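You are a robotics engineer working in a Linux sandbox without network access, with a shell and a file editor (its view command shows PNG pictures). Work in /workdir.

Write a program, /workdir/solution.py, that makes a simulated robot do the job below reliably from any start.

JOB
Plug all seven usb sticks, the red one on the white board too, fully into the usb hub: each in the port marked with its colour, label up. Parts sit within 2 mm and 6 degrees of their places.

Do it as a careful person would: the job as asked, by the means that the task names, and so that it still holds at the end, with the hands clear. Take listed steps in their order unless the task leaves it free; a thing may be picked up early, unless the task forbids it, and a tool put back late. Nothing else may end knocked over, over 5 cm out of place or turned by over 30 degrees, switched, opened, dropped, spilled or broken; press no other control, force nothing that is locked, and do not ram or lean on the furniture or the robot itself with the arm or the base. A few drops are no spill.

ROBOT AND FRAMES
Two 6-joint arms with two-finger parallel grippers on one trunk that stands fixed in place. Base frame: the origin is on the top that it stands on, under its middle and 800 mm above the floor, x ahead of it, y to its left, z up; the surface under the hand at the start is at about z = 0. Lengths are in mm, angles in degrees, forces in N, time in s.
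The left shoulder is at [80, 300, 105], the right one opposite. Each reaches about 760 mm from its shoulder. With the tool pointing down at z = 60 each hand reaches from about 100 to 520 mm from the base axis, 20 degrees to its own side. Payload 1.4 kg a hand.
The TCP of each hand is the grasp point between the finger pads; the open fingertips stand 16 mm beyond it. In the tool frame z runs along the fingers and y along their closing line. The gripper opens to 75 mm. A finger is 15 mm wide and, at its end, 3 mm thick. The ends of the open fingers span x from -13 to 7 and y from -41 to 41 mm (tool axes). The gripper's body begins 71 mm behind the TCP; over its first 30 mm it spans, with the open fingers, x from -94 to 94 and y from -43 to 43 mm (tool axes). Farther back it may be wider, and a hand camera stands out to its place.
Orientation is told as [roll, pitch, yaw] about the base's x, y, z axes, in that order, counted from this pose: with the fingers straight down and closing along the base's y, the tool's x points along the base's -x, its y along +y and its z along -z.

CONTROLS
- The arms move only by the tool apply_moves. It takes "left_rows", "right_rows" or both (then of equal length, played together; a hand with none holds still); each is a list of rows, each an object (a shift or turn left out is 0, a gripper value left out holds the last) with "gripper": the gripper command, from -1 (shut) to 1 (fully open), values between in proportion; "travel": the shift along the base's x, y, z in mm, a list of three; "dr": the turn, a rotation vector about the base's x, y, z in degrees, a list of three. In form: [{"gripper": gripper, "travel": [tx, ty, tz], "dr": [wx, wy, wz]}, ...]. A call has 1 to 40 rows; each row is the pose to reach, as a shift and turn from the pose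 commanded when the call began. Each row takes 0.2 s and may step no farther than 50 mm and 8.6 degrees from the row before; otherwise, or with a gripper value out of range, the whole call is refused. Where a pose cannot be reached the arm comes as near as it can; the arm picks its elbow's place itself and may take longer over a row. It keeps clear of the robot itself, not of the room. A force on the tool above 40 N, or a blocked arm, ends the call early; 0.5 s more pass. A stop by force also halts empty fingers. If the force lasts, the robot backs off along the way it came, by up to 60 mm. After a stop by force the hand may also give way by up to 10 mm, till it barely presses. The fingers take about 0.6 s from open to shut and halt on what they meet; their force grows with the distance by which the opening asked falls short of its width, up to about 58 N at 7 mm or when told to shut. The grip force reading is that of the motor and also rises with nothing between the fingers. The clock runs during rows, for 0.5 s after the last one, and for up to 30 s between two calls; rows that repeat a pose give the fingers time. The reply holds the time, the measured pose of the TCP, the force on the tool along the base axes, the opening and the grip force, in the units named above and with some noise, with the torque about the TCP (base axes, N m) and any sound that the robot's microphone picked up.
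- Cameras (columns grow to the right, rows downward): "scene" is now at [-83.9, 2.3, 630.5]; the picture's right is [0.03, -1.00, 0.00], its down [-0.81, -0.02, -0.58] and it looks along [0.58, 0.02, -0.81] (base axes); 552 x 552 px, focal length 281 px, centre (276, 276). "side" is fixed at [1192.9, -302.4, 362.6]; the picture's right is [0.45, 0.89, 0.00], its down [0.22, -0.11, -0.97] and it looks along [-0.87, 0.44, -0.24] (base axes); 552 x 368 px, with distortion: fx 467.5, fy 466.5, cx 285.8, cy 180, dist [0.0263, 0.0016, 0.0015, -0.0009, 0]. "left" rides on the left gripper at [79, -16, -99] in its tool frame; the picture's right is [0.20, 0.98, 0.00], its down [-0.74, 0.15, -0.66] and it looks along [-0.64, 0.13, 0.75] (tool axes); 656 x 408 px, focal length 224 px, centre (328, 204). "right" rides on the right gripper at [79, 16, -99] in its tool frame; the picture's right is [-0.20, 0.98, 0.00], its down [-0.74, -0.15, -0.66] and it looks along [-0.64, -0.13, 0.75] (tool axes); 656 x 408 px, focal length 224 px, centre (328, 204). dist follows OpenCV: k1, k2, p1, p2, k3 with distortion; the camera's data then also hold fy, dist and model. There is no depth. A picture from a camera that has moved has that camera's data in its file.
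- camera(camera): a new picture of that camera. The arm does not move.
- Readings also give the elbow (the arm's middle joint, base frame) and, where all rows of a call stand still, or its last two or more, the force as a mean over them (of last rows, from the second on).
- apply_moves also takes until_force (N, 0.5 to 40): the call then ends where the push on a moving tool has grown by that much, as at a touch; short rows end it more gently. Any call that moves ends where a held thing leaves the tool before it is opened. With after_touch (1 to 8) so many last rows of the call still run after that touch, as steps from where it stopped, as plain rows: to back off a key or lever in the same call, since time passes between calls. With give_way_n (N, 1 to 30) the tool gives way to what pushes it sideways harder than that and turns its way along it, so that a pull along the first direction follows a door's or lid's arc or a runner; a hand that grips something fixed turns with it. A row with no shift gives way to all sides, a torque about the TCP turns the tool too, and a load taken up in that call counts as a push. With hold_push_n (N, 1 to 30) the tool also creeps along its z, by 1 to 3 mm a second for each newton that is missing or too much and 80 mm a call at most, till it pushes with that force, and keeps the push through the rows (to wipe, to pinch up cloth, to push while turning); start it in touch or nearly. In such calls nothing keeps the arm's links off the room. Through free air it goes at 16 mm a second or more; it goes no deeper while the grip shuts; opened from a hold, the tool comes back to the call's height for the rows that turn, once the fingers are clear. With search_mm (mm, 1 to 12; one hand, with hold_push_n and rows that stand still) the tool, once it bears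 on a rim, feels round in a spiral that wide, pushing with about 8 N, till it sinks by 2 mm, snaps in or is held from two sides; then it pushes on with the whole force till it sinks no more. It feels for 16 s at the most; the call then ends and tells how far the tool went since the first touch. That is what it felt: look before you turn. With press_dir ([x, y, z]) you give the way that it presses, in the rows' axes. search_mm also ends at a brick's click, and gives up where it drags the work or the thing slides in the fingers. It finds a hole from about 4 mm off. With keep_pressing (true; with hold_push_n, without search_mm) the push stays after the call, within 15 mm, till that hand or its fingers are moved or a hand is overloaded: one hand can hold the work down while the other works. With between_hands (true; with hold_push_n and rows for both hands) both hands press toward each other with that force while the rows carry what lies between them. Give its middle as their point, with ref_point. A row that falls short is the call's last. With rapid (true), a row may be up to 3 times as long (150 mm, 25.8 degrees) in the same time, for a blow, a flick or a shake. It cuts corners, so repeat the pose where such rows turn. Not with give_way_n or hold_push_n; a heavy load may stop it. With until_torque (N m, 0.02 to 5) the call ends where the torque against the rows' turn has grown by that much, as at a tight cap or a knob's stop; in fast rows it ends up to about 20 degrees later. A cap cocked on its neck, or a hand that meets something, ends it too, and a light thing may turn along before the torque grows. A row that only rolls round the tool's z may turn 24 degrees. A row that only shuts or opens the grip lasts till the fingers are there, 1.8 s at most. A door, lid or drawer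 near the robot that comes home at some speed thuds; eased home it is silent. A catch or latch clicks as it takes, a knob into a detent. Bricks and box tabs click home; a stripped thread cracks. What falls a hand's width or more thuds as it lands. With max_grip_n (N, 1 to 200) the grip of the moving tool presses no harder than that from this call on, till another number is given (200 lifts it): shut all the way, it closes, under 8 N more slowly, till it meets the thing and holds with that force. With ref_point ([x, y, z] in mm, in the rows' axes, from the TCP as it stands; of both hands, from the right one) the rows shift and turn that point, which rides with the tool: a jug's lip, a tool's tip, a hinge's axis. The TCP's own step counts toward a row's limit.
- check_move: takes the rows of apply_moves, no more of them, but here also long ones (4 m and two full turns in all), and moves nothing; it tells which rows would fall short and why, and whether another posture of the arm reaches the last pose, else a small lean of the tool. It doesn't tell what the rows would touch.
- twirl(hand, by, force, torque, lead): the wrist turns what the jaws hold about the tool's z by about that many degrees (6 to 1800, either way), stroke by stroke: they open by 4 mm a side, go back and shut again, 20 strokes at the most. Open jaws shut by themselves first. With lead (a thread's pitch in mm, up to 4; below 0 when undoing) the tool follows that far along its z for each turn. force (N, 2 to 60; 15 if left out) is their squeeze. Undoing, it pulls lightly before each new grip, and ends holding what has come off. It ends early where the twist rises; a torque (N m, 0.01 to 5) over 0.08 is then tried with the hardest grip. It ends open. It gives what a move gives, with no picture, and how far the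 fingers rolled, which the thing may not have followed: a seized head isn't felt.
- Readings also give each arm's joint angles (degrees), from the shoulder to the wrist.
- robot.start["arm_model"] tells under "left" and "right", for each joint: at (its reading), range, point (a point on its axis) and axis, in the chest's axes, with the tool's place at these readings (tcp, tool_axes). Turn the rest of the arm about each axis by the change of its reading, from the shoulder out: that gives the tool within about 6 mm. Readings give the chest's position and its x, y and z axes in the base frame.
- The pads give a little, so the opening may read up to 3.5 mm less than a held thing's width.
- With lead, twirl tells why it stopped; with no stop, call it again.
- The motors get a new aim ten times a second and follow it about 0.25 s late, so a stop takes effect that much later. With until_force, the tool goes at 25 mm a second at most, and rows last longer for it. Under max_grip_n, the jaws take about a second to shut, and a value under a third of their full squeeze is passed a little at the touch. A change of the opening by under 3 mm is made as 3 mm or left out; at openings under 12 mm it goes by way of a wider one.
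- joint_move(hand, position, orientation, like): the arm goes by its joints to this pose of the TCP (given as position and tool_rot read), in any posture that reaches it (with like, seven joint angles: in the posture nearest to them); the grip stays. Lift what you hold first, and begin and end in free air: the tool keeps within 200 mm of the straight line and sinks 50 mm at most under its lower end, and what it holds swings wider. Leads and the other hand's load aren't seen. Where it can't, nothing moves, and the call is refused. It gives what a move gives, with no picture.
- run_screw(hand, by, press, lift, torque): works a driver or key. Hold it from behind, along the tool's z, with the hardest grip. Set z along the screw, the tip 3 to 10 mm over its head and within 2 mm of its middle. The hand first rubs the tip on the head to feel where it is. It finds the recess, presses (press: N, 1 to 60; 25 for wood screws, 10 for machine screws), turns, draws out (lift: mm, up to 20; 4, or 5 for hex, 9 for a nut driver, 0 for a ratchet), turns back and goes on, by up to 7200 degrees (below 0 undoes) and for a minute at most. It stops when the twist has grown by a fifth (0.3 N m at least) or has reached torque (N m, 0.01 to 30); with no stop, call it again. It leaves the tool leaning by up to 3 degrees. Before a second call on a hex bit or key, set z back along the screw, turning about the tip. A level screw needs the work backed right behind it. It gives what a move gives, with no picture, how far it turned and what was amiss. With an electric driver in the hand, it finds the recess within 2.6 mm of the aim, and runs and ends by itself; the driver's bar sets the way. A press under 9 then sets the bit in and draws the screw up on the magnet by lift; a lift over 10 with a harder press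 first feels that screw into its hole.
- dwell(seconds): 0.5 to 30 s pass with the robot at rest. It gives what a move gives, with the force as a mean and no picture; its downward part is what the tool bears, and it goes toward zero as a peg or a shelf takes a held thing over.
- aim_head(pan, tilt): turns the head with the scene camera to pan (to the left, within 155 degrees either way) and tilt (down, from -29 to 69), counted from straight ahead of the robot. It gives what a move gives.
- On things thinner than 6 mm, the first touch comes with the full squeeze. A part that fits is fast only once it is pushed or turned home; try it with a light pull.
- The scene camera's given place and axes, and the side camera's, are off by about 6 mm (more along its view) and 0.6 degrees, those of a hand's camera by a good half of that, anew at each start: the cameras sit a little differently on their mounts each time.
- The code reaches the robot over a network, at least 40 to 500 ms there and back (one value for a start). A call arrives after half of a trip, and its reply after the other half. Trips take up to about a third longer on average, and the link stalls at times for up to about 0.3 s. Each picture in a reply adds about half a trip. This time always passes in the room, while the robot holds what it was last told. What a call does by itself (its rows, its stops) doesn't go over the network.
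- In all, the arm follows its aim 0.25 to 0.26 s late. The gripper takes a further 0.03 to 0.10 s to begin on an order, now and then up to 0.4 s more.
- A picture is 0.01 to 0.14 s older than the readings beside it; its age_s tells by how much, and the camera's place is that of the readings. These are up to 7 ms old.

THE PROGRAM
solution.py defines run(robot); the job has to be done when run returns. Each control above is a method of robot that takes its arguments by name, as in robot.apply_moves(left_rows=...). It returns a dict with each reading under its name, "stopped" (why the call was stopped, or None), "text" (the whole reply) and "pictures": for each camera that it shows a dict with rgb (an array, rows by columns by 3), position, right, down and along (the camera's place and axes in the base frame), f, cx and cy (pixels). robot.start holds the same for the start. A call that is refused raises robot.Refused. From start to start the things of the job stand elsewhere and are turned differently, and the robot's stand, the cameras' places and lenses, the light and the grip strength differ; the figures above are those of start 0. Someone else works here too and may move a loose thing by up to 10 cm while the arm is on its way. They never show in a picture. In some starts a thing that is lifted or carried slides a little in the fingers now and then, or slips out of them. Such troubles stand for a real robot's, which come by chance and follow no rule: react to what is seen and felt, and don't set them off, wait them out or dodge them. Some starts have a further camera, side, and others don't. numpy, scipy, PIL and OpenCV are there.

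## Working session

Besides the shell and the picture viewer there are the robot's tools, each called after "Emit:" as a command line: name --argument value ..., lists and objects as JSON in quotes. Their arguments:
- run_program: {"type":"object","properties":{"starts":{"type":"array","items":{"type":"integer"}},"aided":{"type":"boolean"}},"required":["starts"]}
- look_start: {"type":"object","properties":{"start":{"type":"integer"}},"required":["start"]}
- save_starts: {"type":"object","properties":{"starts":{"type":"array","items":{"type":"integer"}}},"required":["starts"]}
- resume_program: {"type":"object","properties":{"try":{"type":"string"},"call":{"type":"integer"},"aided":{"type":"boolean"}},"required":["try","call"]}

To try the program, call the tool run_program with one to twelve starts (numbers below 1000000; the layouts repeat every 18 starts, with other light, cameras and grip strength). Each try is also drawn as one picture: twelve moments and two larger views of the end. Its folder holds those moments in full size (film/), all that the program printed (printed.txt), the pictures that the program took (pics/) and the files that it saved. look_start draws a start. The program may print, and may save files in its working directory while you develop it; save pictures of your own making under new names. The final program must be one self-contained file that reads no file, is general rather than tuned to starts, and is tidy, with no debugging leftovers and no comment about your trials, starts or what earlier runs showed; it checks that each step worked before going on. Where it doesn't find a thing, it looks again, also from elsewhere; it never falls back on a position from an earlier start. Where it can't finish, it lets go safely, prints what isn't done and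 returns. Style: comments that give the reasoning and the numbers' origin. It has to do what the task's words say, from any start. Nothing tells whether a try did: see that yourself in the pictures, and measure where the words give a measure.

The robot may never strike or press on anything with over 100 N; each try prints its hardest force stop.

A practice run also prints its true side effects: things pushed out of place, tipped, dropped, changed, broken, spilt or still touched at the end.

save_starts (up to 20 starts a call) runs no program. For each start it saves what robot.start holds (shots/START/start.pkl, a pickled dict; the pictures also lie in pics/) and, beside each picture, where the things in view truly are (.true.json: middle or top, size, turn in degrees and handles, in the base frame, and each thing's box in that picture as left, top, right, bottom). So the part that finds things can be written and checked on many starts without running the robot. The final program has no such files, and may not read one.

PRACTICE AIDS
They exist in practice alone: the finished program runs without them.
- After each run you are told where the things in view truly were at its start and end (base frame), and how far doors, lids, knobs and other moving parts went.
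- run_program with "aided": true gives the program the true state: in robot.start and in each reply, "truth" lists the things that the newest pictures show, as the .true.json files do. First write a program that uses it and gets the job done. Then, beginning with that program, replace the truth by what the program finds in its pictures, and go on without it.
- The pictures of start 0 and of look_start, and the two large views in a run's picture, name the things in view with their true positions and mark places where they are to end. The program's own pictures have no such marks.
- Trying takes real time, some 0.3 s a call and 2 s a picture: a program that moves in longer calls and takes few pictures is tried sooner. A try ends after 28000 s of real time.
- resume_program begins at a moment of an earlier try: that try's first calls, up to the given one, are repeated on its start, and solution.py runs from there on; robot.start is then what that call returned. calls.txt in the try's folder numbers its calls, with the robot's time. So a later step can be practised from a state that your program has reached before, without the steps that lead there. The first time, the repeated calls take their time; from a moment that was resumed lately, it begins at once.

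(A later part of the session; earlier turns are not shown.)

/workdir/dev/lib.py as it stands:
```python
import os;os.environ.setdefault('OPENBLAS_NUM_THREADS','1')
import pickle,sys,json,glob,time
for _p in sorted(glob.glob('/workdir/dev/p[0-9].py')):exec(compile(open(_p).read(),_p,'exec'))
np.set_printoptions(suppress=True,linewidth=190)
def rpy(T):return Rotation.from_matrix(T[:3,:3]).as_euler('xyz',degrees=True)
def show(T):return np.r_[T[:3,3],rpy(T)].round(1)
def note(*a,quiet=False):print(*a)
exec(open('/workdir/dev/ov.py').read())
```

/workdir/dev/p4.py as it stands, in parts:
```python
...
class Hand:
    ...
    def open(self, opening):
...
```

```bash
cd /workdir && cat dev/e8.py; echo ------; cat dev/e6.py; echo -----; cat dev/ov.py; ls runs; ls runs/016*; cat /tmp/d1.py
```

```text
GIVE=1/np.array([1.4,1.4,1.4,.3,.3,.3])
FLEX=np.array([.03,.03,.03,.2,.2,.2])
def aim(hand,T,force=0,P=None,shake=0):
    q=hand.joints_for(T)
    if force:
        _,pts,axes=hand.chain.forward(q)
        tau=(axes*np.cross(P[:3,3]-pts,force*P[:3,0])).sum(1)/1000
        q=q+tau*(GIVE+FLEX)
    return hand.chain.forward(q+shake*DEADBAND)[0]
WIG=(3,-2.2,1.6,-1.1,.6,0)

def truth(robot,near):
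    o=robot.log[-1][2]
    t=[x for x in o.get('truth',[]) if 'usb stick' in str(x.get('name',x))]
    return min(t,key=lambda x:np.linalg.norm(np.array(x['centre'])-near)) if t else None

def run(robot):
    robot=Recorder(robot)
    def sounds():return [l for l in robot.last['text'].split('\n') if not l.startswith(('left','right','chest','head','t:','stops'))]
    try:
        hands,hub=calibrate(robot);R,L=hands
        for col,port,S,roll in(('green','blue',(270,-193,118),0),('orange','yellow',(402,-118,74),-45)):
            robot.tag='pick'
            S=frame((*S[:2],4),yaw=S[2])@frame((-STICK_MIDDLE,0,0));G=grip_pose(-33,-8,z=-1.5)
            held=pick(L,S,col,G)
            if L.opening>22 or L.opening<15:return
            P=hub.pose@hub.port(port)
            at=lambda d,y=0,z=0:P@frame((d-PLUG_LENGTH,y,z))@inv(held)
            tip=lambda:show(inv(P)@L.pose@held@frame((PLUG_LENGTH,0,0)))
            def tr():
                t=truth(robot,(L.pose@held)[:3,3]);return t and (t['centre'],t['yaw'],t['tilt'])
            def B():
                nonlocal held,P
                held,P2=both(L,hub,held,col,port);print('      truth',tr());return P2
            if roll:
                robot.tag='top'
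                S=hub.pose@frame((0,-70,HUB_SIZE[2]+4.2),yaw=45)@frame((27,0,0))
                L.go(raised(L.pose,70));L.swing(raised(S@inv(held),25));L.go(raised(S@inv(held),4),step=10)
                L.send([aim(L,S@inv(held),shake=w) for w in WIG]);print('  set',gap(S@inv(held),L.pose).round(1),L.force)
                L.grip(30);L.go(raised(L.pose,20),step=10);S=level(see_stick(L,S,col,6))
                for roll,x,z in((-25,-34,-5),(-35,-34,-6.5),(-40,-34,-7.5),(-45,-34,-8),(-50,-34,-8)):
                    G=frame(roll=roll)@grip_pose(x,-8,z=z)
                    L.go(S@G@frame((0,0,-25)));S=level(see_stick(L,S,col,10));L.go(S@G@frame((0,0,-6)),step=8)
                    L.send([aim(L,S@G,shake=w) for w in WIG]);held=inv(G);L.look();print('  rolled',roll,gap(S@G,L.pose).round(1),L.force,tr())
                    for f in(5,15,200):
                        L.grip(0,max_grip_n=f);L.look();print('  shut',f,L.opening,robot.last['right_grasp_force'],L.force,gap(S@G,L.pose).round(1),tr())
                    L.go(raised(S@G,15),step=10);robot.dwell(seconds=10);L.look();print('  lifted',L.opening,tr())
                    L.go(raised(S@G,1),step=8);L.grip(30);L.go(S@G@frame((0,0,-25)));L.look();print('  left',tr())
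                    if tr()[0][2]<40:return
                return
            robot.tag='app'
            L.go(raised(L.pose,30 if roll else 60));L.swing(raised(at(-20),60));L.go(at(-15),at(-5),step=15)
            L.send([aim(L,at(-4),shake=w) for w in WIG])
            P=B()
            for c in((0,0),(2,0),(-2,0),(0,2),(0,-2),(2.5,2),(-2.5,-2),(2.5,-2),(-2.5,2)):
                L.send([aim(L,at(d,*c),shake=(-1)**k) for k,d in enumerate(np.linspace(min(tip()[0],3),-7,6))]);L.send([aim(L,at(-3,*c),shake=w) for w in WIG]);a=tip()
                rows=[aim(L,at(d,*c),f,P,(-1)**k) for k,(d,f) in enumerate([(-2,0),(-1,0),(0,0),(1,0),(2,.7),(2,1.5),(2,2)])]
                for k in range(31):
                    r=min(1,(k+4)/16);rows.append(aim(L,at(2,c[0]+5*r*np.sin(k*np.pi/3),c[1]+3.5*np.sin(k*np.pi/15)),2,P,.7*(-1)**k))
                L.send(rows+[aim(L,at(2,*c),2,P)]*2);print('  sweep',c,a[:3],tip(),L.force)
            L.send([aim(L,at(d),shake=(-1)**k) for k,d in enumerate(np.linspace(3,-7,6))]);L.send([aim(L,at(-3),shake=w) for w in WIG]);c=(0,0)
            rows=[aim(L,at(d,*c),f,P,(-1)**k) for k,(d,f) in enumerate([(-2,0),(-1,0),(0,0),(1,0),(2,.7),(2,1.5),(2,2)])]
            for k in range(31):
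                r=min(1,(k+4)/16);rows.append(aim(L,at(2,c[0]+5*r*np.sin(k*np.pi/3),c[1]+3.5*np.sin(k*np.pi/15)),2,P,.7*(-1)**k))
            L.send(rows+[aim(L,at(2,*c),2,P)]*2);B()
            robot.tag='push';d=4
            for f in(5,8,11,14,17,20,23,26,30):
                st=L.send([aim(L,at(d,*c),f-k,P,w) for k,w in((2,1),(1,-1),(0,1),(0,-1),(0,0),(0,0))]);t=tip();d=t[0]-.25*f
                print('push',f,st,t,L.force,sounds());B()
                if st:break
            L.send([aim(L,at(d,*c),k,P,(-1)**i) for i,k in enumerate(np.linspace(f,0,12))]+[aim(L,at(d,*c))]);print('unloaded',tip(),L.force);B()
            L.grip(30);print(tip());L.go(L.pose@frame((8,0,-15)));L.go(raised(L.pose,70));L.look();print(tr())
    finally:
        robot.save()
------
GIVE=1/np.array([1.4,1.4,1.4,.3,.3,.3])
FLEX=np.array([.03,.03,.03,.2,.2,.2])
def aim(hand,T,force=0,P=None,shake=0):
    q=hand.joints_for(T)
    if force:
        _,pts,axes=hand.chain.forward(q)
        tau=(axes*np.cross(P[:3,3]-pts,force*P[:3,0])).sum(1)/1000
        q=q+tau*(GIVE+FLEX)
    return hand.chain.forward(q+shake*DEADBAND)[0]
WIG=(3,-2.2,1.6,-1.1,.6,0)
def run(robot):
    robot=Recorder(robot)
    def sounds():return [l for l in robot.last['text'].split('\n') if not l.startswith(('left','right','chest','head','t:'))]
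    try:
        hands,hub=calibrate(robot);R,L=hands
        for col,port,S,roll in(('blue','blue',(169,-187,-55),0),('green','yellow',(270,-193,118),45)):
            robot.tag='pick'
            S=frame((*S[:2],4),yaw=S[2])@frame((-STICK_MIDDLE,0,0));G=grip_pose(-33,-5,z=-1)
            held=pick(L,S,col,G)
            robot.tag='app'
            P=hub.pose@hub.port(port)
            at=lambda d,y=0,z=0:P@frame((d-PLUG_LENGTH,y,z))@inv(held)
            tip=lambda:show(inv(P)@L.pose@held@frame((PLUG_LENGTH,0,0)))
            def enter():
                nonlocal held,P
                L.send([aim(L,at(-4),shake=w) for w in WIG])
                held,P=both(L,hub,held,col,port)
                c=np.zeros(2)
                for i in range(3):
                    L.send([aim(L,at(-2.5,*c),shake=w) for w in WIG]);t=tip();print('  hover',t)
                    if np.abs(t[1:3]).max()<.5:break
                    c-=t[1:3]*.8
                L.send([aim(L,at(d,*c),f,P,(-1)**k) for k,(d,f) in enumerate([(-2,0),(-1,0),(0,0),(1,0),(1.5,.5),(2,1),(2.5,1.5),(3,2),(3,2.5),(3,3),(3,3),(3,3)])]+[aim(L,at(3,*c),3,P)]*2)
                print('  entered',tip(),L.force);both(L,hub,held,col,port)
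                return c
            L.go(raised(L.pose,60));L.swing(raised(at(-20),60));L.go(at(-15),at(-5),step=15)
            c=enter()
            if roll:
                robot.tag='regrip'
                L.send([aim(L,at(4,*c),f,P,w) for f,w in((2,1),(1,-1),(1,1),(1,-1),(1,.5),(1,0))]);print('  unloaded',tip(),L.force)
                L.grip(32);both(L,hub,held,col,port)
                S=P@frame((4-PLUG_LENGTH,0,0))
                Gs=[frame(roll=r)@grip_pose(-33,0,z=-3-3*r/roll) for r in np.linspace(0,roll,7)]
                L.go(*[S@g for g in Gs]);L.send([aim(L,S@Gs[-1],shake=w) for w in WIG]);print('  rolled',gap(S@Gs[-1],L.pose).round(1))
                held=inv(L.pose)@S;both(L,hub,held,col,port)
                L.grip(0);print('  shut',L.opening,L.force,gap(S@Gs[-1],L.pose).round(1));held,P=both(L,hub,held,col,port)
                L.send([aim(L,at(d),shake=(-1)**k) for k,d in enumerate(np.linspace(4,-16,10))]);print('  out',tip(),L.opening);held,P=both(L,hub,held,col,port)
                robot.dwell(seconds=20);held,P=both(L,hub,held,col,port)
                c=enter()
            robot.tag='push';d=4
            for f in(5,8,11,14,17,20,23,26):
                st=L.send([aim(L,at(d,*c),f-k,P,w) for k,w in((2,1),(1,-1),(0,1),(0,-1),(0,0),(0,0))]);t=tip();d=t[0]-.3*f
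                print('push',f,st,t,L.force,robot.last['right_moment'],sounds());both(L,hub,held,col,port)
                robot.notes.append((f,L.chain.solve(L.command,L.q)-L.q,L.q))
                if st:break
            L.send([aim(L,at(d,*c),k,P,(-1)**i) for i,k in enumerate(np.linspace(f,0,12))]+[aim(L,at(d,*c))]);print('unloaded',tip(),L.force);both(L,hub,held,col,port)
            L.grip(32);print(tip());L.go(L.pose@frame((0,0,-15)));both(L,hub,inv(L.pose)@P,col,port);L.go(raised(L.pose,70))
    finally:
        robot.save()
-----
def crop(im,uv,half=(80,70),sc=3):
    u,v=np.round(uv).astype(int);i=cv2.copyMakeBorder(np.clip(im,0,255).astype(np.uint8),200,200,200,200,0)
    return cv2.resize(i[v+200-half[1]:v+200+half[1],u+200-half[0]:u+200+half[0]],None,fx=sc,fy=sc,interpolation=cv2.INTER_CUBIC)
def sheet(o,cols,path='/tmp/m.png'):
    H=max(i.shape[0] for i in o);W=max(i.shape[1] for i in o);o=[np.pad(i,((0,H-i.shape[0]),(0,W-i.shape[1]),(0,0))) for i in o]
    while len(o)%cols:o.append(o[0]*0)
    cv2.imwrite(path,np.vstack([np.hstack(o[i:i+cols]) for i in range(0,len(o),cols)])[...,::-1])
class Replay:
    """stands in for the robot when going through a log"""
    def __init__(s,L):s.start=L[0][2];s.pic=None
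    def camera(s,camera):return s.pic
def views(run,tags=None):
    if '_' not in run:run+='_*'
    """yields (tag,hand,view) for every hand picture, with the calibration redone"""
    L=pickle.load(open(glob.glob(f'/workdir/runs/{run}/log.pkl')[0],'rb'));rb=Replay(L);hands=[Hand(rb,s) for s in('left','right')]
    p=rb.start['pictures']['scene'];hub=HubSurvey(hands,*find_hub(View(p,camera_pose(p))));out=[];n0={}
    for n,k,o in L[1:]:
        if 'left_position' in o:
            for h in hands:h.read(o)
        if n.startswith('camera') and k['camera']!='scene':
            h=hands[k['camera']=='right'];rb.pic=o;V=h.look();V.tool=h.pose;V.opening=h.opening;V.cam=h.camera_in_tool();V.q=h.q;V.side=h.side
            if n.endswith(':cal'):hub.sight(h,V,20 if h.side in n0 else 35);n0[h.side]=1
            else:out.append((n[7:],V))
    return out,hub,hands
def loadD():
    D=pickle.load(open('/tmp/D.pkl','rb'))
    def mk(d):
        V=View.__new__(View);V.__dict__.update(d);V.rgb=V.rgb.astype(np.float32);return V
    for s in D:D[s]['views']=[mk(d) for d in D[s]['views']];D[s]['scene']=mk(D[s]['scene'])
    return D
def tpose(t):return frame(t['centre'],yaw=t['yaw']+180)@frame((-STICK_MIDDLE,0,0))
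002_start0
003_start0
004_start0
005_start0
006_start0
007_start0
008_start0
009_start0
010_start0
011_start0
012_start0
013_start0
014_start0
015_start0
016_start20
016_start29
016_start41
016_start50
016_start67
016_start76
runs/016_start20:
calls.txt
film
film.png
log.pkl
notes.pkl
pics
printed.txt
solution.py

runs/016_start29:
calls.txt
film
film.png
log.pkl
notes.pkl
pics
printed.txt
solution.py

runs/016_start41:
calls.txt
film
film.png
log.pkl
notes.pkl
pics
printed.txt
solution.py

runs/016_start50:
calls.txt
film
film.png
log.pkl
notes.pkl
pics
printed.txt
solution.py

runs/016_start67:
calls.txt
film
film.png
log.pkl
notes.pkl
pics
printed.txt
solution.py

runs/016_start76:
calls.txt
film
film.png
log.pkl
notes.pkl
pics
printed.txt
solution.py
exec(open('/workdir/dev/lib.py').read())
for s in(41,20,67):
    L=pickle.load(open(f'/workdir/runs/016_start{s}/log.pkl','rb'));rb=Replay(L);hands=[Hand(rb,x) for x in('left','right')]
    p=rb.start['pictures']['scene'];hub=HubSurvey(hands,*find_hub(View(p,camera_pose(p))));vs={h:[] for h in hands};t0=time.time()
    note=lambda *a,quiet=0:print(a[2],end=' ')
    for n,k,o in L[1:]:
        if 'left_position' in o:
            for h in hands:h.read(o)
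        if n=='camera:cal':
            h=hands[k['camera']=='right'];rb.pic=o;V=h.look();hub.sight(h,V);vs[h].append(V);h.op=h.opening
    print()
    for h in hands:
        a=carry(inv(h.camera_in_tool()),TIP);c=hub.cost;h.opening=h.op;hub.learn_fingers(h,vs[h]);print(s,h.side,h.errors.round(1),'finger-model',(h.camera_in_tool()[:3,:3]@(hub.fingertips[h]-a)).round(1),'finger-nominal',(carry(h.mount,hub.fingertips[h])-TIP).round(1),round(c),round(hub.cost))
    print(hub.place.round(1),time.time()-t0)
```

View /workdir/start0/pics/000_scene.png

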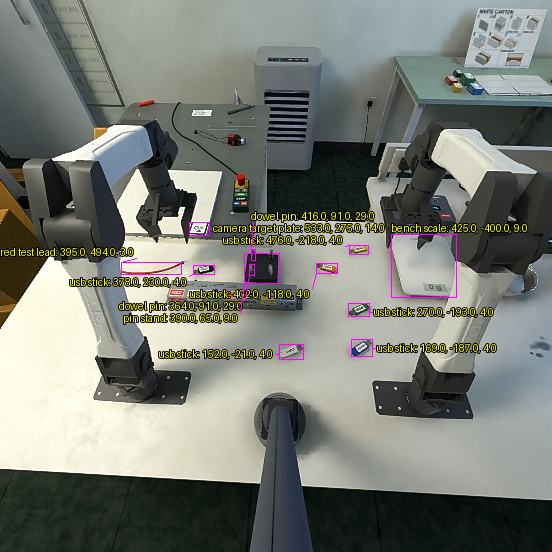

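View /workdir/start0/pics/000_side.png

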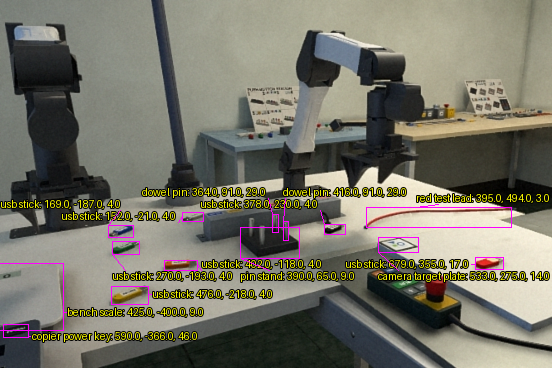

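```bash
cd /workdir && cat dev/ecal.py; echo; cat runs/015_start0/printed.txt | head -120
```

```text
def calibrate(robot):
    hands=[Hand(robot,s) for s in('left','right')]
    p=robot.start['pictures']['scene']
    hub=HubSurvey(hands,*find_hub(View(p,camera_pose(p))))
    robot.tag='cal'
    for hand in hands:
        s=1 if hand.side=='left' else -1
        home=hand.pose
        y0=np.clip(s*(s*hand.chain.foot[1]-210)-hub.place[1],-130,130)
        for k,(x,dy,z,r,p,yw) in enumerate(((-20,0,110,0,-10,0),(-20,0,85,0,-25,-35),(-10,-20,85,0,-20,30),(-10,0,85,-20,0,0),(-10,0,85,20,-5,-10),(-25,0,80,0,-30,0))):
            T=hub.pose@tool_frame((x,y0+s*dy,z),s*r,p,s*yw)
            q=hand.joints_for(T)
            if hand.chain.slack(q)<3:print('skip',k,q);continue
            st=hand.swing(T);t=time.time()
            V=hand.look();ok=hub.sight(hand,V,50 if k==0 else 20)
            if ok is None or st:print(hand.side,k,st,ok is not None,gap(hand.command,hand.reading).round(1),hub.place.round(1),round(time.time()-t,1))
        print(hand.errors.round(2))
        hand.swing(raised(hand.pose,40));hand.swing(home)
    print(hub.place.round(1),np.std(hub.rests,0).round(2))
    return hands,hub
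import time

def grip_pose(x=-28,pitch=-15,roll=0,z=None):
    G=tool_frame((0,0,0),0,pitch,0);G=frame(roll=roll)@G
    if z is None:
        low=min(carry(G,f)[:,2].min() for f in fingers(BLADE,20));G[2,3]=-BODY_HALF_HEIGHT+.7-low
    else: G[:3,3]=(0,0,z)-carry(G,TIP)
    G[0,3]+=x-carry(G,TIP)[0]
    return G
def see_stick(hand,S,colour,radius=20,V=None,spread=(8,8,6,.7,.7,6)):
    V=V or hand.look();M=frame((STICK_MIDDLE,0,0))
    sc,T=max((match_stick(V,inv(V.pose)@S@M@frame(yaw=y)@inv(M),colour,radius) for y in((-12,0,12) if radius>8 else (0,))),key=lambda r:r[0])
    r=fit_stick(V,T,colour,np.array(spread))
    print('   see',colour,round(sc,2),round(r[2],2),show(V.pose@r[0]),'sd',np.sqrt(np.diag(np.linalg.inv(r[1]))).round(2))
    return V.pose@r[0]
def level(S):
    m=carry(S,(STICK_MIDDLE,0,0));m[2]=4.25 if m[2]<25 else 50.25;return frame(m,yaw=heading(S))@frame((-STICK_MIDDLE,0,0))
def pick(hand,S,colour,G):
    hand.swing(raised(S@G,100));hand.grip(40);hand.go(raised(S@G,35))
    hand.look();o=hand.robot.log[-1][2]
    if 'truth' in o:
        t=min([x for x in o['truth'] if x['name']=='usb stick'],key=lambda x:np.linalg.norm(np.array(x['centre'])-carry(S,(STICK_MIDDLE,0,0)))+10*abs(wrap(x['yaw']+180-heading(S))))
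        S=frame(t['centre'],yaw=t['yaw']+180)@frame((-STICK_MIDDLE,0,0));hand.go(raised(S@G,35));print('   truth',show(S))
    S=level(see_stick(hand,S,colour))
    hand.go(raised(S@G,14));S=level(see_stick(hand,S,colour,5))
    hand.go(S@G,step=8);print('   at',gap(S@G,hand.pose).round(1),hand.force)
    hand.grip(0);print('   shut',hand.opening,hand.robot.last[hand.side+'_grasp_force'],hand.force,gap(S@G,hand.pose).round(1))
    hand.go(raised(S@G,30),step=15);print('   up',hand.opening)
    held=inv(hand.pose)@see_stick(hand,hand.pose@inv(G),colour,6,spread=(4,4,4,3,4,3));print('   held',offset(G@held).round(2))
    return held
def both(hand,hub,held,colour,port):
    V=hand.look();T=inv(hand.camera_in_tool())@held
    sc,T=match_stick(V,T,colour,4);r=fit_stick(V,T,colour,np.array((2,2,2,3,3,3)),(2,1,1));T=r[0]
    V.hide(T,stick_corners(1),2)
    f=fit_hub(V,inv(V.pose)@hub.pose,hub.marks,14)
    if f is None:print('no hub');return held,None
    P=f[0]@hub.port(port);rel=inv(P)@T@frame((PLUG_LENGTH,0,0))
    h2=hand.camera_in_tool()@T
    print('   both',round(r[2],2),'tip',show(rel),'slip',offset(inv(held)@h2).round(1),'hubshift',gap(V.pose@P,hub.pose@hub.port(port)).round(1))
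    return h2,V.pose@P

[ 0.43 -0.7  -0.59 -1.28  1.61  1.36 -0.4  -4.    6.03 -0.49  0.14  0.08  0.09  0.15  0.99]
skip 4 [ 59.9856636   37.48655004  65.32005101  89.44990933 105.9897001   52.8617566 ]
[-0.59  0.5  -1.54  0.3   0.44 -0.35 -0.59 -1.09  0.58 -0.12  0.09  0.09 -0.    0.25  0.78]
[263.4 129.4  -0.4] [0.31 0.38 0.23 0.06 0.1  0.1 ]
   truth [ 262.84 -179.54    4.      0.      0.    118.  ]
   see green 0.76 0.15 [ 263.62 -181.9     0.4     0.93   -0.36  117.18] sd [0.35 0.07 0.37 0.49 0.29 0.12]
   see green 0.76 0.16 [ 263.87 -182.02    1.21    0.96   -0.07  117.21] sd [0.39 0.07 0.35 0.47 0.25 0.13]
   at [ 0.1 -0.1 -1.  -0.   0.2 -0.1] [2.5 2.4 0.8]
   shut 18.3 58.3 [-0.4  0.5  0.4] [ 1.1  0.2 -0.5  0.1 -0.  -0.1]
   up 18.3
   see green 0.69 0.17 [ 263.69 -182.95   28.99   -0.51    0.67  116.33] sd [0.51 0.12 0.38 0.71 0.35 0.19]
   held [-0.28  0.38 -3.   -0.6   0.6  -0.96]
   both 0.32 tip [-4.65 -3.53  0.49 -1.51  0.05 -0.12] slip [-0.3 -0.1  0.5 -0.9 -0.  -0.2] hubshift [ 0.2  1.5  0.   0.3 -0.   0. ]
      truth ([226.0, -11.0, 23.0], -179.0, 1)
  sweep (0, 0) [-3.43 -1.46 -0.27] [ 3.52 -0.95 -0.71  0.14 -0.2  -0.17] [-1.  -1.3 -1.3]
  sweep (2, 0) [-3.4   2.17 -0.04] [ 3.75 -1.33 -0.29 -0.44 -0.21 -0.26] [-0.6 -0.5 -1.3]
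  sweep (-2, 0) [-3.02 -2.54  0.31] [ 1.22 -5.52 -1.22 -0.34  0.29 -0.45] [-2.3 -1.8 -0.9]
  sweep (0, 2) [-3.71 -1.48  1.5 ] [ 4.21 -1.14 -0.48 -0.15 -0.1  -0.21] [-0.6  0.1 -1.7]
  sweep (0, -2) [ 1.21  0.23 -0.45] [ 4.32 -1.58 -0.71  0.04 -0.2  -0.18] [-2.3  0.2  0. ]
  sweep (2.5, 2) [-2.63  2.34  2.86] [ 4.52 -1.33 -0.17 -0.44 -0.11 -0.26] [ 0.9  2.6 -1.3]
  sweep (-2.5, -2) [ 1.71 -0.59 -0.47] [ 3.18 -1.27 -0.59  0.24 -0.09  0.14] [0.5 2.8 2.4]
  sweep (2.5, -2) [-2.82  2.09 -1.02] [ 4.36 -1.18 -0.71 -0.44 -0.3  -0.05] [-1.5 -2.3 -0.7]
  sweep (-2.5, 2) [ 1.49 -0.61 -0.45] [ 4.16 -2.3  -0.29  0.43 -0.08  0.07] [-0.7 -1.  -3.6]
   both 0.32 tip [ 4.21 -0.54 -0.49 -0.39 -0.56  0.24] slip [ 0.3  0.1 -0.2 -0.5 -0.4  0.3] hubshift [ 0.9  0.6  0.   0.1 -0.1 -0.1]
      truth ([235.0, -8.0, 22.0], -179.0, 2)
push 5 None [ 5.76 -1.49 -0.48 -0.01  0.01  0.  ] [-3.6 -0.4 -2. ] []
   both 0.34 tip [ 4.32 -0.56 -0.56 -0.12  0.39  0.26] slip [-0.   0.  -0.  -0.3  0.1  0. ] hubshift [ 1.6  0.6  0.   0.1 -0.3 -0.2]
      truth ([235.0, -8.0, 23.0], -179.0, 2)
push 8 None [ 6.54 -1.61 -0.36  0.02  0.13 -0.34] [-4.2  0.3 -2.6] []
   both 0.32 tip [ 4.83 -0.73 -0.58  0.18  0.4  -0.05] slip [ 0.2 -0.1 -0.1 -0.1 -0.1 -0.1] hubshift [ 2.1  0.5  0.2  0.1 -0.4 -0.3]
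      truth ([235.0, -8.0, 23.0], -179.0, 2)
push 11 None [ 8.02 -2.28 -0.57 -0.06  0.3  -0.54] [-5.   0.5 -1.3] []
   both 0.32 tip [ 5.62 -0.88 -0.65  0.28  0.57 -0.03] slip [ 0.1 -0.  -0.1  0.1 -0.1 -0. ] hubshift [ 2.7  0.1  0.   0.1 -0.4 -0.5]
      truth ([236.0, -9.0, 23.0], -179.0, 2)
push 14 None [ 9.7  -2.46 -0.28  0.14  0.38 -0.63] [-8.2  1.6 -3.5] []
   both 0.33 tip [ 6.71 -1.06 -0.37  0.47  0.24 -0.2 ] slip [ 0.2 -0.   0.1  0.1 -0.7 -0. ] hubshift [ 3.4  0.1  0.3  0.  -0.5 -0.4]
      truth ([237.0, -9.0, 23.0], -179.0, 3)
push 17 None [11.71 -2.93 -0.28  0.41  0.5  -0.75] [-10.    1.3  -3.1] []
   both 0.32 tip [ 7.82 -0.89 -0.42  0.85  1.23 -0.03] slip [-0.2  0.1  0.1  0.3  0.1  0.2] hubshift [ 3.9 -0.4  0.2  0.1 -0.6 -0.5]
      truth ([238.0, -9.0, 24.0], -179.0, 3)
push 20 None [17.97 -3.08  0.46  0.56 -0.4  -1.18] [-10.6   4.5  -1.1] []
   both 0.32 tip [13.08 -0.87 -0.6   0.64  1.57 -0.4 ] slip [-0.3  0.1 -0.3 -0.1  1.2  0.1] hubshift [ 4.8 -0.5  0.4  0.1 -0.8 -0.7]
      truth ([244.0, -8.0, 23.0], -180.0, 3)
push 23 None [18.57 -3.14 -0.21  0.52  1.07 -1.19] [-17.4  -0.2  -4.3] []
   both 0.32 tip [12.98 -0.9  -0.51  0.9   2.04 -0.44] slip [-0.1  0.   0.1  0.1  0.1 -0. ] hubshift [ 5.7 -0.6  0.2 -0.  -0.9 -0.7]
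      truth ([244.0, -8.0, 24.0], -180.0, 3)
push 26 None [19.05 -3.34 -0.15  0.6   1.23 -1.22] [-18.5   1.6  -3.7] []
   both 0.32 tip [12.98 -0.86 -0.47  0.97  2.24 -0.31] slip [-0.   0.   0.   0.1  0.   0. ] hubshift [ 6.2 -0.8  0.2 -0.  -1.  -0.8]
      truth ([244.0, -8.0, 24.0], -180.0, 3)
push 30 None [19.87 -3.62 -0.09  0.79  1.33 -1.48] [-19.1   2.2  -2.7] []
   both 0.31 tip [12.97 -0.94 -0.53  1.01  2.55 -0.53] slip [-0.1 -0.  -0.  -0.1  0.1 -0.1] hubshift [ 7.1 -1.1  0.2 -0.1 -1.1 -1. ]
      truth ([244.0, -8.0, 24.0], -180.0, 3)
unloaded [11.69 -1.   -0.58 -0.1   0.64 -0.15] [ 0.3  0.2 -1.5]
   both 0.31 tip [13.18 -0.91 -0.54  0.29  0.22 -0.18] slip [ 0.5 -0.  -0.2  0.2 -0.5  0.1] hubshift [-0.8  1.4 -0.1  0.1 -0.1  0.1]
      truth ([243.0, -8.0, 23.0], -179.0, 2)
[12.26 -1.01 -0.67  0.07  0.13 -0.08]
([243.0, -8.0, 23.0], -179.0, 1)
   truth [ 406.2  -103.34    4.      0.      0.     74.  ]
   see orange 0.8 0.16 [ 408.06 -107.44   -0.4     0.02   -0.13   73.66] sd [0.41 0.09 0.44 0.61 0.36 0.15]
   see orange 0.71 0.14 [ 407.44 -106.91   -0.11    0.41    0.02   73.96] sd [0.44 0.08 0.4  0.5  0.27 0.14]
   at [-1.2  0.4 -3.3  0.1  0.3  0. ] [0.  0.  0.5]
   shut 18.3 57.6 [0.4 0.6 1.8] [-0.8  0.7 -1.4  0.1  0.3  0. ]
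   up 18.3
   see orange 0.59 0.24 [ 407.5  -106.73   24.6    -0.07    0.48   74.34] sd [0.73 0.19 0.57 1.21 0.5  0.28]
   held [ 1.25  0.97 -5.53 -0.    0.26  0.36]
  set [ 0.5  0.8 -0.4  0.2  0.1 -0.2] [-0.1 -1.8 -0.5]
   see orange 0.72 0.38 [282.5   76.4   49.93   0.71  -0.47  44.51] sd [0.71 0.14 0.66 0.87 0.46 0.25]
   see orange 0.66 0.43 [282.03  75.79  51.28   0.48  -0.06  44.73] sd [0.98 0.53 0.76 0.86 0.52 0.47]
  rolled -25 [ 0.8 -0.1 -0.7  0.2 -0.  -0.3] [-0.4 -1.2 -2.4] ([268.0, 67.0, 50.0], -135.0, 0)
  shut 5 21.1 8.2 [-0.5  1.9  1.8] [-1.5  1.  -2.6  0.2  0.6 -0.2] ([269.0, 66.0, 50.0], -135.0, 0)
  shut 15 20.7 15.4 [-0.7 -1.1 -0.4] [-1.4  1.2 -2.6  0.4  0.6 -0.2] ([269.0, 66.0, 50.0], -135.0, 0)
  shut 200 19.9 55.3 [0.4 1.1 1.6] [-1.7  1.  -2.6  0.2  0.6 -0.2] ([269.0, 66.0, 50.0], -135.0, 0)
  lifted 19.9 ([270.0, 69.0, 64.0], -135.0, 1)
  left ([269.0, 66.0, 50.0], -135.0, 0)
   see orange 0.7 0.42 [284.73  75.39  51.63   0.44  -0.2   45.42] sd [1.23 0.76 0.82 0.83 0.54 0.64]
  rolled -35 [-1.9  2.2  0.2 -1.9 -1.6 -0.3] [-0.2  0.1  0.2] ([269.0, 66.0, 50.0], -135.0, 0)
  shut 5 28.1 5.2 [-0.4  0.4  0.9] [-1.8  2.3 -0.2 -1.7 -1.6 -0.5] ([269.0, 66.0, 50.0], -135.0, 0)
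  shut 15 25.7 12.3 [-0.2  1.8  2.5] [-1.4  2.6 -1.1 -1.5 -1.8 -0.8] ([269.0, 66.0, 50.0], -135.0, 0)
  shut 200 19.9 57.8 [-0.3  1.6  1.4] [ 0.7  2.2 -2.2 -1.2 -2.1 -1.7] ([268.0, 67.0, 51.0], -134.0, 1)
  lifted 19.9 ([269.0, 68.0, 63.0], -134.0, 1)
  left ([269.0, 65.0, 50.0], -134.0, 0)
   see orange 0.67 0.4 [284.02  75.08  51.7    0.65  -0.2   46.19] sd [1.33 0.82 0.82 0.81 0.55 0.7 ]
  rolled -40 [-1.3  4.2 -0.7 -3.9 -3.6 -0.4] [ 0.1  1.7 -0.3] ([269.0, 65.0, 50.0], -134.0, 0)
  shut 5 26.9 7.7 [0.6 0.7 1. ] [-1.5  5.  -0.9 -3.4 -3.8 -1. ] ([269.0, 65.0, 50.0], -134.0, 0)
  shut 15 25.7 10.9 [0.3 1.  1.5] [-1.4  5.2 -1.2 -3.2 -3.9 -1.3] ([269.0, 65.0, 50.0], -134.0, 0)
  shut 200 19.1 58.1 [-0.7  2.4  3.1] [ 2.2  4.7 -2.7 -2.8 -3.9 -1.8] ([267.0, 66.0, 52.0], -132.0, 4)
  lifted 19.1 ([270.0, 66.0, 63.0], -133.0, 5)
  left ([268.0, 66.0, 50.0], -133.0, 0)
   see orange 0.68 0.41 [283.57  75.88  51.83   0.54  -0.27  47.4 ] sd [1.46 0.91 0.85 0.85 0.57 0.81]
  rolled -45 [-1.8  6.1 -0.6 -5.4 -5.3 -0.6] [-0.5 -1.3 -0.2] ([268.0, 66.0, 50.0], -133.0, 0)
  shut 5 28.1 6.5 [-0.7  0.2  0.1] [-1.5  6.1 -0.5 -5.3 -5.5 -0.8] ([268.0, 66.0, 50.0], -133.0, 0)
  shut 15 27.3 12.8 [-0.7 -1.6 -0.1] [-1.2  6.1 -0.8 -5.2 -5.5 -0.9] ([268.0, 66.0, 50.0], -133.0, 0)
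  shut 200 18.7 51.7 [-1.4 -0.2  1.7] [ 0.9  6.4 -3.  -4.6 -5.7 -1.6] ([269.0, 65.0, 52.0], -132.0, 4)
  lifted 18.7 ([269.0, 67.0, 62.0], -132.0, 5)
  left ([269.0, 65.0, 50.0], -132.0, 0)
   see orange 0.64 0.41 [282.08  75.5   52.29   0.76  -0.16  48.53] sd [1.38 0.93 0.75 0.79 0.49 0.81]
  rolled -50 [-2.   7.6 -0.3 -6.9 -7.5 -0.9] [-0.9 -2.5 -1.4] ([270.0, 64.0, 50.0], -132.0, 0)
  shut 5 25.7 10.6 [-1.5  0.1  0.9] [-1.7  7.9 -1.1 -6.7 -7.6 -1.2] ([270.0, 64.0, 50.0], -132.0, 0)
  shut 15 22.6 14.6 [-1.  -0.3  0.2] [-1.   8.3 -1.6 -5.9 -8.  -1.9] ([270.0, 64.0, 50.0], -132.0, 0)
  shut 200 19.1 57.9 [-0.6  0.1  0.9] [ 0.5  7.3 -2.8 -6.3 -7.8 -2.1] ([269.0, 65.0, 51.0], -132.0, 0)
  lifted 19.1 ([269.0, 67.0, 55.0], -134.0, 4)
  left ([268.0, 66.0, 50.0], -134.0, 0)
```

```bash
cd /workdir && python3 - <<'E'
import json,glob
for s in range(18):
    seen={}
    for f in sorted(glob.glob(f'shots/{s}/pics/*.true.json')):
        d=json.load(open(f))
        items=d if isinstance(d,list) else d.get('things',d)
        for t in items:
            k=(t['name'],tuple(round(x) for x in (t.get('centre') or t.get('top') or t.get('middle'))))
            seen[k]=t
    print(s,' '.join(f"({k[1][0]},{k[1][1]}|{round(((t['yaw']+360)%360)-180)})" for k,t in seen.items() if 'usb' in k[0]))
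    print('     ',' '.join(f"{k[0][:11]}{k[1]}{[round(x) for x in t.get('size',[])]}" for k,t in seen.items() if 'usb' not in k[0] and 'dowel' not in k[0]).replace(', ',','))
E
```

```text
0 (679,355|91) (152,-21|-66) (270,-193|118) (402,-118|74) (378,230|108) (476,-218|109) (169,-187|-55)
      crimp pin(404,294,3)[16,8,6] bench scale(425,-400,9)[170,220,18] camera targ(533,275,14)[54,54,2] bench scale(339,-455,19)[] copier powe(590,-366,46)[] red test le(395,494,3)[] pin stand(390,65,9)[90,90,18]
1 (605,405|89) (387,324|-89) (257,-89|-100) (313,-28|-111) (277,-186|3) (411,19|0) (367,-160|-96)
      camera targ(456,332,14)[54,54,2] bench scale(375,-350,9)[170,220,18] crimp pin(354,344,3)[16,8,6] copier powe(540,-316,46)[] copier copy(540,-360,46)[] bench scale(289,-405,19)[] pin stand(340,115,9)[90,90,18]
2 (621,393|91) (317,23|170) (81,-123|-107) (159,-11|-65) (137,-240|-10) (420,-91|-60) (424,24|5)
      bench scale(375,-350,9)[170,220,18] camera targ(474,314,14)[54,54,2] crimp pin(354,344,3)[16,8,6] copier powe(540,-316,46)[] copier copy(540,-360,46)[] bench scale(289,-405,19)[] pin stand(340,115,9)[90,90,18]
3 (668,342|84) (316,-120|44) (455,-117|132) (386,-219|-159) (461,-26|109) (176,-145|141) (449,-251|-106)
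      crimp pin(404,294,3)[16,8,6] bench scale(425,-400,9)[170,220,18] camera targ(514,281,14)[54,54,2] bench scale(339,-455,19)[] copier powe(590,-366,46)[] red test le(395,494,3)[] pin stand(390,65,9)[90,90,18]
4 (635,259|95) (436,-41|40) (356,-204|22) (318,-125|22) (291,-269|-2) (206,-278|15) (432,-312|80)
      crimp pin(354,194,3)[16,8,6] red test le(345,394,3)[] camera targ(495,169,14)[54,54,2] bench scale(375,-500,9)[170,220,18] white plast(622,314,6)[328,331,13] copier copy(540,-510,46)[] pin stand(340,-35,9)[90,90,18]
5 (605,336|87) (329,208|104) (84,-63|-50) (406,-80|95) (435,145|-5) (119,-163|126) (336,-198|-38)
      camera targ(453,268,14)[54,54,2] crimp pin(354,294,3)[16,8,6] bench scale(375,-400,9)[170,220,18] copier powe(540,-366,46)[] copier copy(540,-410,46)[] bench scale(289,-455,19)[] copier chec(540,-450,46)[] red test le(345,494,3)[]
6 (625,352|101) (390,-28|-136) (98,-105|-90) (330,-122|58) (417,-168|22) (347,-207|-73) (168,-11|-65)
      crimp pin(354,294,3)[16,8,6] camera targ(494,250,14)[54,54,2] bench scale(375,-400,9)[170,220,18] copier powe(540,-366,46)[] bench scale(289,-455,19)[] red test le(345,494,3)[] stick copie(580,-430,23)[180,124,46]
7 (657,352|92) (429,-154|-29) (436,-249|83) (140,-51|-13) (282,-271|102) (404,-35|160) (378,167|75)
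      crimp pin(404,294,3)[16,8,6] bench scale(425,-400,9)[170,220,18] camera targ(512,271,14)[54,54,2] bench scale(339,-455,19)[] copier powe(590,-366,46)[] red test le(395,494,3)[] copier copy(590,-410,46)[]
8 (605,352|93) (343,-131|97) (185,-241|-115) (330,-242|-22) (413,-107|-123) (228,-154|52) (427,-36|163)
      crimp pin(354,294,3)[16,8,6] camera targ(462,267,14)[54,54,2] bench scale(375,-400,9)[170,220,18] copier powe(540,-366,46)[] bench scale(289,-455,19)[] red test le(345,494,3)[] stick copie(580,-430,23)[180,124,46]
9 (671,261|88) (374,-325|41) (475,-131|87) (154,-137|138) (347,-150|67) (405,-203|-75) (166,-224|-133)
      crimp pin(404,194,3)[16,8,6] red test le(395,394,3)[] camera targ(522,190,14)[54,54,2] bench scale(425,-500,9)[170,220,18] pin stand(390,-35,9)[90,90,18] bench scale(339,-555,19)[] white plast(666,318,6)[328,331,13]
10 (684,312|92) (192,-146|-5) (454,-291|-165) (394,185|-42) (473,-217|50) (403,-159|-142) (492,-99|-50)
      crimp pin(404,244,3)[16,8,6] camera targ(539,230,14)[54,54,2] red test le(395,444,3)[] bench scale(425,-450,9)[170,220,18] copier powe(590,-416,46)[] bench scale(339,-505,19)[] copier copy(590,-460,46)[]
11 (569,303|99) (265,-77|-158) (185,-237|-114) (370,-109|-95) (278,125|-171) (380,-308|166) (102,-119|36)
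      camera targ(436,204,14)[54,54,2] crimp pin(304,244,3)[16,8,6] white plast(553,358,6)[328,331,13] bench scale(325,-450,9)[170,220,18] copier copy(490,-460,46)[] red test le(295,444,3)[] copier chec(490,-500,46)[] pendant rev(540,117,26)[] stick copie(530,-480,23)[180,124,46]
12 (594,366|88) (429,-169|78) (346,-155|-86) (119,-18|177) (283,-319|-17) (221,-242|117) (349,-242|-87)
      camera targ(444,294,14)[54,54,2] crimp pin(354,244,3)[16,8,6] bench scale(375,-450,9)[170,220,18] red test le(345,444,3)[] copier powe(540,-416,46)[] copier copy(540,-460,46)[] white plast(589,422,6)[328,331,13] bench scale(289,-505,19)[] copier chec(540,-500,46)[]
13 (550,373|94) (338,163|3) (380,-285|-28) (336,-161|56) (102,-62|-90) (309,-80|-112) (71,-163|-22)
      camera targ(408,287,14)[54,54,2] crimp pin(304,244,3)[16,8,6] copier copy(490,-460,46)[] bench scale(325,-450,9)[170,220,18] red test le(295,444,3)[] white plast(539,429,6)[328,331,13] copier chec(490,-500,46)[] pendant rev(540,117,26)[] stick copie(530,-480,23)[180,124,46]
14 (647,389|89) (181,-177|-137) (433,-155|82) (171,-86|-110) (386,258|-155) (430,-12|161) (322,-92|57)
      bench scale(375,-350,9)[170,220,18] crimp pin(354,344,3)[16,8,6] camera targ(498,316,14)[54,54,2] copier powe(540,-316,46)[] copier copy(540,-360,46)[] bench scale(289,-405,19)[] copier eras(540,-440,46)[]
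15 (649,385|87) (351,-196|91) (120,28|-89) (417,-30|-2) (176,-165|125) (478,-50|-98) (412,-174|3)
      crimp pin(404,294,3)[16,8,6] camera targ(497,318,14)[54,54,2] bench scale(425,-400,9)[170,220,18] bench scale(339,-455,19)[] copier powe(590,-366,46)[] red test le(395,494,3)[] pin stand(390,65,9)[90,90,18]
16 (623,301|100) (246,-249|-135) (371,-104|-88) (364,183|88) (334,-197|-136) (162,-304|109) (400,-290|-83)
      crimp pin(354,244,3)[16,8,6] camera targ(491,200,14)[54,54,2] bench scale(375,-450,9)[170,220,18] red test le(345,444,3)[] copier powe(540,-416,46)[] white plast(606,355,6)[328,331,13] copier chec(540,-500,46)[] stick copie(580,-480,23)[180,124,46]
17 (630,318|87) (327,139|-123) (119,-78|48) (146,-344|116) (219,-209|60) (364,-225|-81) (362,-111|-168)
      crimp pin(354,244,3)[16,8,6] camera targ(479,250,14)[54,54,2] bench scale(375,-450,9)[170,220,18] red test le(345,444,3)[] copier powe(540,-416,46)[] copier copy(540,-460,46)[] bench scale(289,-505,19)[] copier chec(540,-500,46)[] white plast(627,375,6)[328,331,13]
```

```bash
cd /workdir
cat dev/e9.py; ls runs/011_start0/film runs/015_start0/film; python3 - <<'E'
import pickle
for s in range(18):
    d=pickle.load(open(f'/workdir/shots/{s}/start.pkl','rb'))
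    print(s,[(k,round(p['f']),p['rgb'].shape[:2],'dist' in p) for k,p in d['pictures'].items()],d['head pan, tilt'])
E
```

```text
def run(robot):
    robot=Recorder(robot)
    try:
        sticks=[x for x in robot.start['truth'] if x['name']=='usb stick']
        hands,hub=calibrate(robot)
        for hand in hands:
            s=1 if hand.side=='left' else -1;home=hand.pose
            robot.tag='survey'
            for k,(b,r,yw) in enumerate(((10,400,20),(-20,300,-10),(-60,300,-50),(-40,260,-130),(0,260,-100))):
                T=tool_frame((*(hand.chain.foot+r*np.array([np.cos(np.radians(b)),s*np.sin(np.radians(b))])),140),0,-3,s*yw)
                if hand.chain.slack(hand.joints_for(T))<1:print('skip',k,hand.joints_for(T));continue
                hand.swing(T,gripper=(1,.2,-.5,-.9,1)[k]);hand.grip((75,45,19,4,75)[k]);hand.look()
                e=gap(hand.command,hand.reading)
                if np.abs(e).max()>6:print(hand.side,k,e.round(0))
            hand.swing(home)
        for k,t in enumerate(sticks):
            S=frame(t['centre'],yaw=t['yaw']+180)@frame((-STICK_MIDDLE,0,0));best=[]
            for hand in hands:
                Gs=[grip_pose(-28,-12,z=0),frame(yaw=180)@grip_pose(16,-12,z=0)] if t['centre'][0]<530 else [frame((STICK_MIDDLE,0,0),yaw=y)@tool_frame((0,0,10),0,p,0) for y in(90,-90) for p in(-30,-40)]
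                for G in Gs:
                    sl=min(hand.chain.slack(hand.joints_for(raised(S@G,h))) for h in(18,70,110))
                    best.append((min(sl,15)-abs(t['centre'][1]-hand.chain.foot[1])/1000,hand,G))
            sl,hand,G=max(best,key=lambda b:b[0])
            if sl<0:print('unreachable',t);continue
            robot.tag='hover%d'%k
            if hand.pose[2,3]<100:hand.go(raised(hand.pose,100-hand.pose[2,3]))
            hand.swing(raised(S@G,110),gripper=0.1 if t['centre'][0]<530 else 1);hand.go(raised(S@G,70));hand.look();hand.go(raised(S@G,18));hand.look();e=gap(raised(S@G,18),hand.pose);hand.go(raised(S@G,110))
            if np.abs(e).max()>5:print('short',t['centre'],e.round(0))
    finally:
        robot.save()
runs/011_start0/film:
00_0s.png
01_12s.png
02_24s.png
03_36s.png
04_51s.png
05_63s.png
06_81s.png
07_91s.png
08_103s.png
09_119s.png
10_134s.png
11_144s.png

runs/015_start0/film:
00_0s.png
01_19s.png
02_38s.png
03_61s.png
04_92s.png
05_129s.png
06_167s.png
07_202s.png
08_241s.png
09_285s.png
10_345s.png
11_384s.png
0 [('scene', 281, (552, 552), False), ('right', 224, (408, 656), False), ('left', 224, (408, 656), False), ('side', 468, (368, 552), True)] [1.7, 54.4]
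1 [('scene', 226, (552, 552), False), ('right', 224, (408, 656), False), ('left', 224, (408, 656), False), ('side', 483, (368, 552), True)] [3.1, 58.1]
2 [('scene', 239, (552, 552), False), ('right', 224, (408, 656), False), ('left', 224, (408, 656), False), ('side', 437, (368, 552), True)] [7.0, 55.5]
3 [('scene', 278, (552, 552), False), ('right', 224, (408, 656), False), ('left', 224, (408, 656), False), ('side', 487, (368, 552), True)] [3.5, 51.2]
4 [('scene', 213, (552, 552), False), ('right', 224, (408, 656), False), ('left', 224, (408, 656), False), ('side', 489, (368, 552), True)] [-2.5, 52.5]
5 [('scene', 238, (552, 552), False), ('right', 224, (408, 656), False), ('left', 224, (408, 656), False), ('side', 429, (368, 552), True)] [5.0, 55.6]
6 [('scene', 283, (552, 552), False), ('right', 224, (408, 656), False), ('left', 224, (408, 656), False), ('side', 507, (368, 552), True)] [3.2, 55.1]
7 [('scene', 254, (552, 552), False), ('right', 224, (408, 656), False), ('left', 224, (408, 656), False), ('side', 459, (368, 552), True)] [-3.1, 54.1]
8 [('scene', 284, (552, 552), False), ('right', 224, (408, 656), False), ('left', 224, (408, 656), False), ('side', 494, (368, 552), True)] [-0.4, 55.1]
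9 [('scene', 207, (552, 552), False), ('right', 224, (408, 656), False), ('left', 224, (408, 656), False), ('side', 485, (368, 552), True)] [2.2, 46.3]
10 [('scene', 270, (552, 552), False), ('right', 224, (408, 656), False), ('left', 224, (408, 656), False), ('side', 417, (368, 552), True)] [-3.1, 46.9]
11 [('scene', 281, (552, 552), False), ('right', 224, (408, 656), False), ('left', 224, (408, 656), False), ('side', 475, (368, 552), True)] [-3.6, 62.4]
12 [('scene', 271, (552, 552), False), ('right', 224, (408, 656), False), ('left', 224, (408, 656), False), ('side', 507, (368, 552), True)] [-1.6, 58.5]
13 [('scene', 214, (552, 552), False), ('right', 224, (408, 656), False), ('left', 224, (408, 656), False), ('side', 438, (368, 552), True)] [-0.2, 63.4]
14 [('scene', 261, (552, 552), False), ('right', 224, (408, 656), False), ('left', 224, (408, 656), False), ('side', 507, (368, 552), True)] [9.7, 49.1]
15 [('scene', 219, (552, 552), False), ('right', 224, (408, 656), False), ('left', 224, (408, 656), False), ('side', 462, (368, 552), True)] [7.0, 56.3]
16 [('scene', 244, (552, 552), False), ('right', 224, (408, 656), False), ('left', 224, (408, 656), False), ('side', 483, (368, 552), True)] [-2.7, 49.8]
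17 [('scene', 249, (552, 552), False), ('right', 224, (408, 656), False), ('left', 224, (408, 656), False), ('side', 507, (368, 552), True)] [-9.1, 57.2]
```

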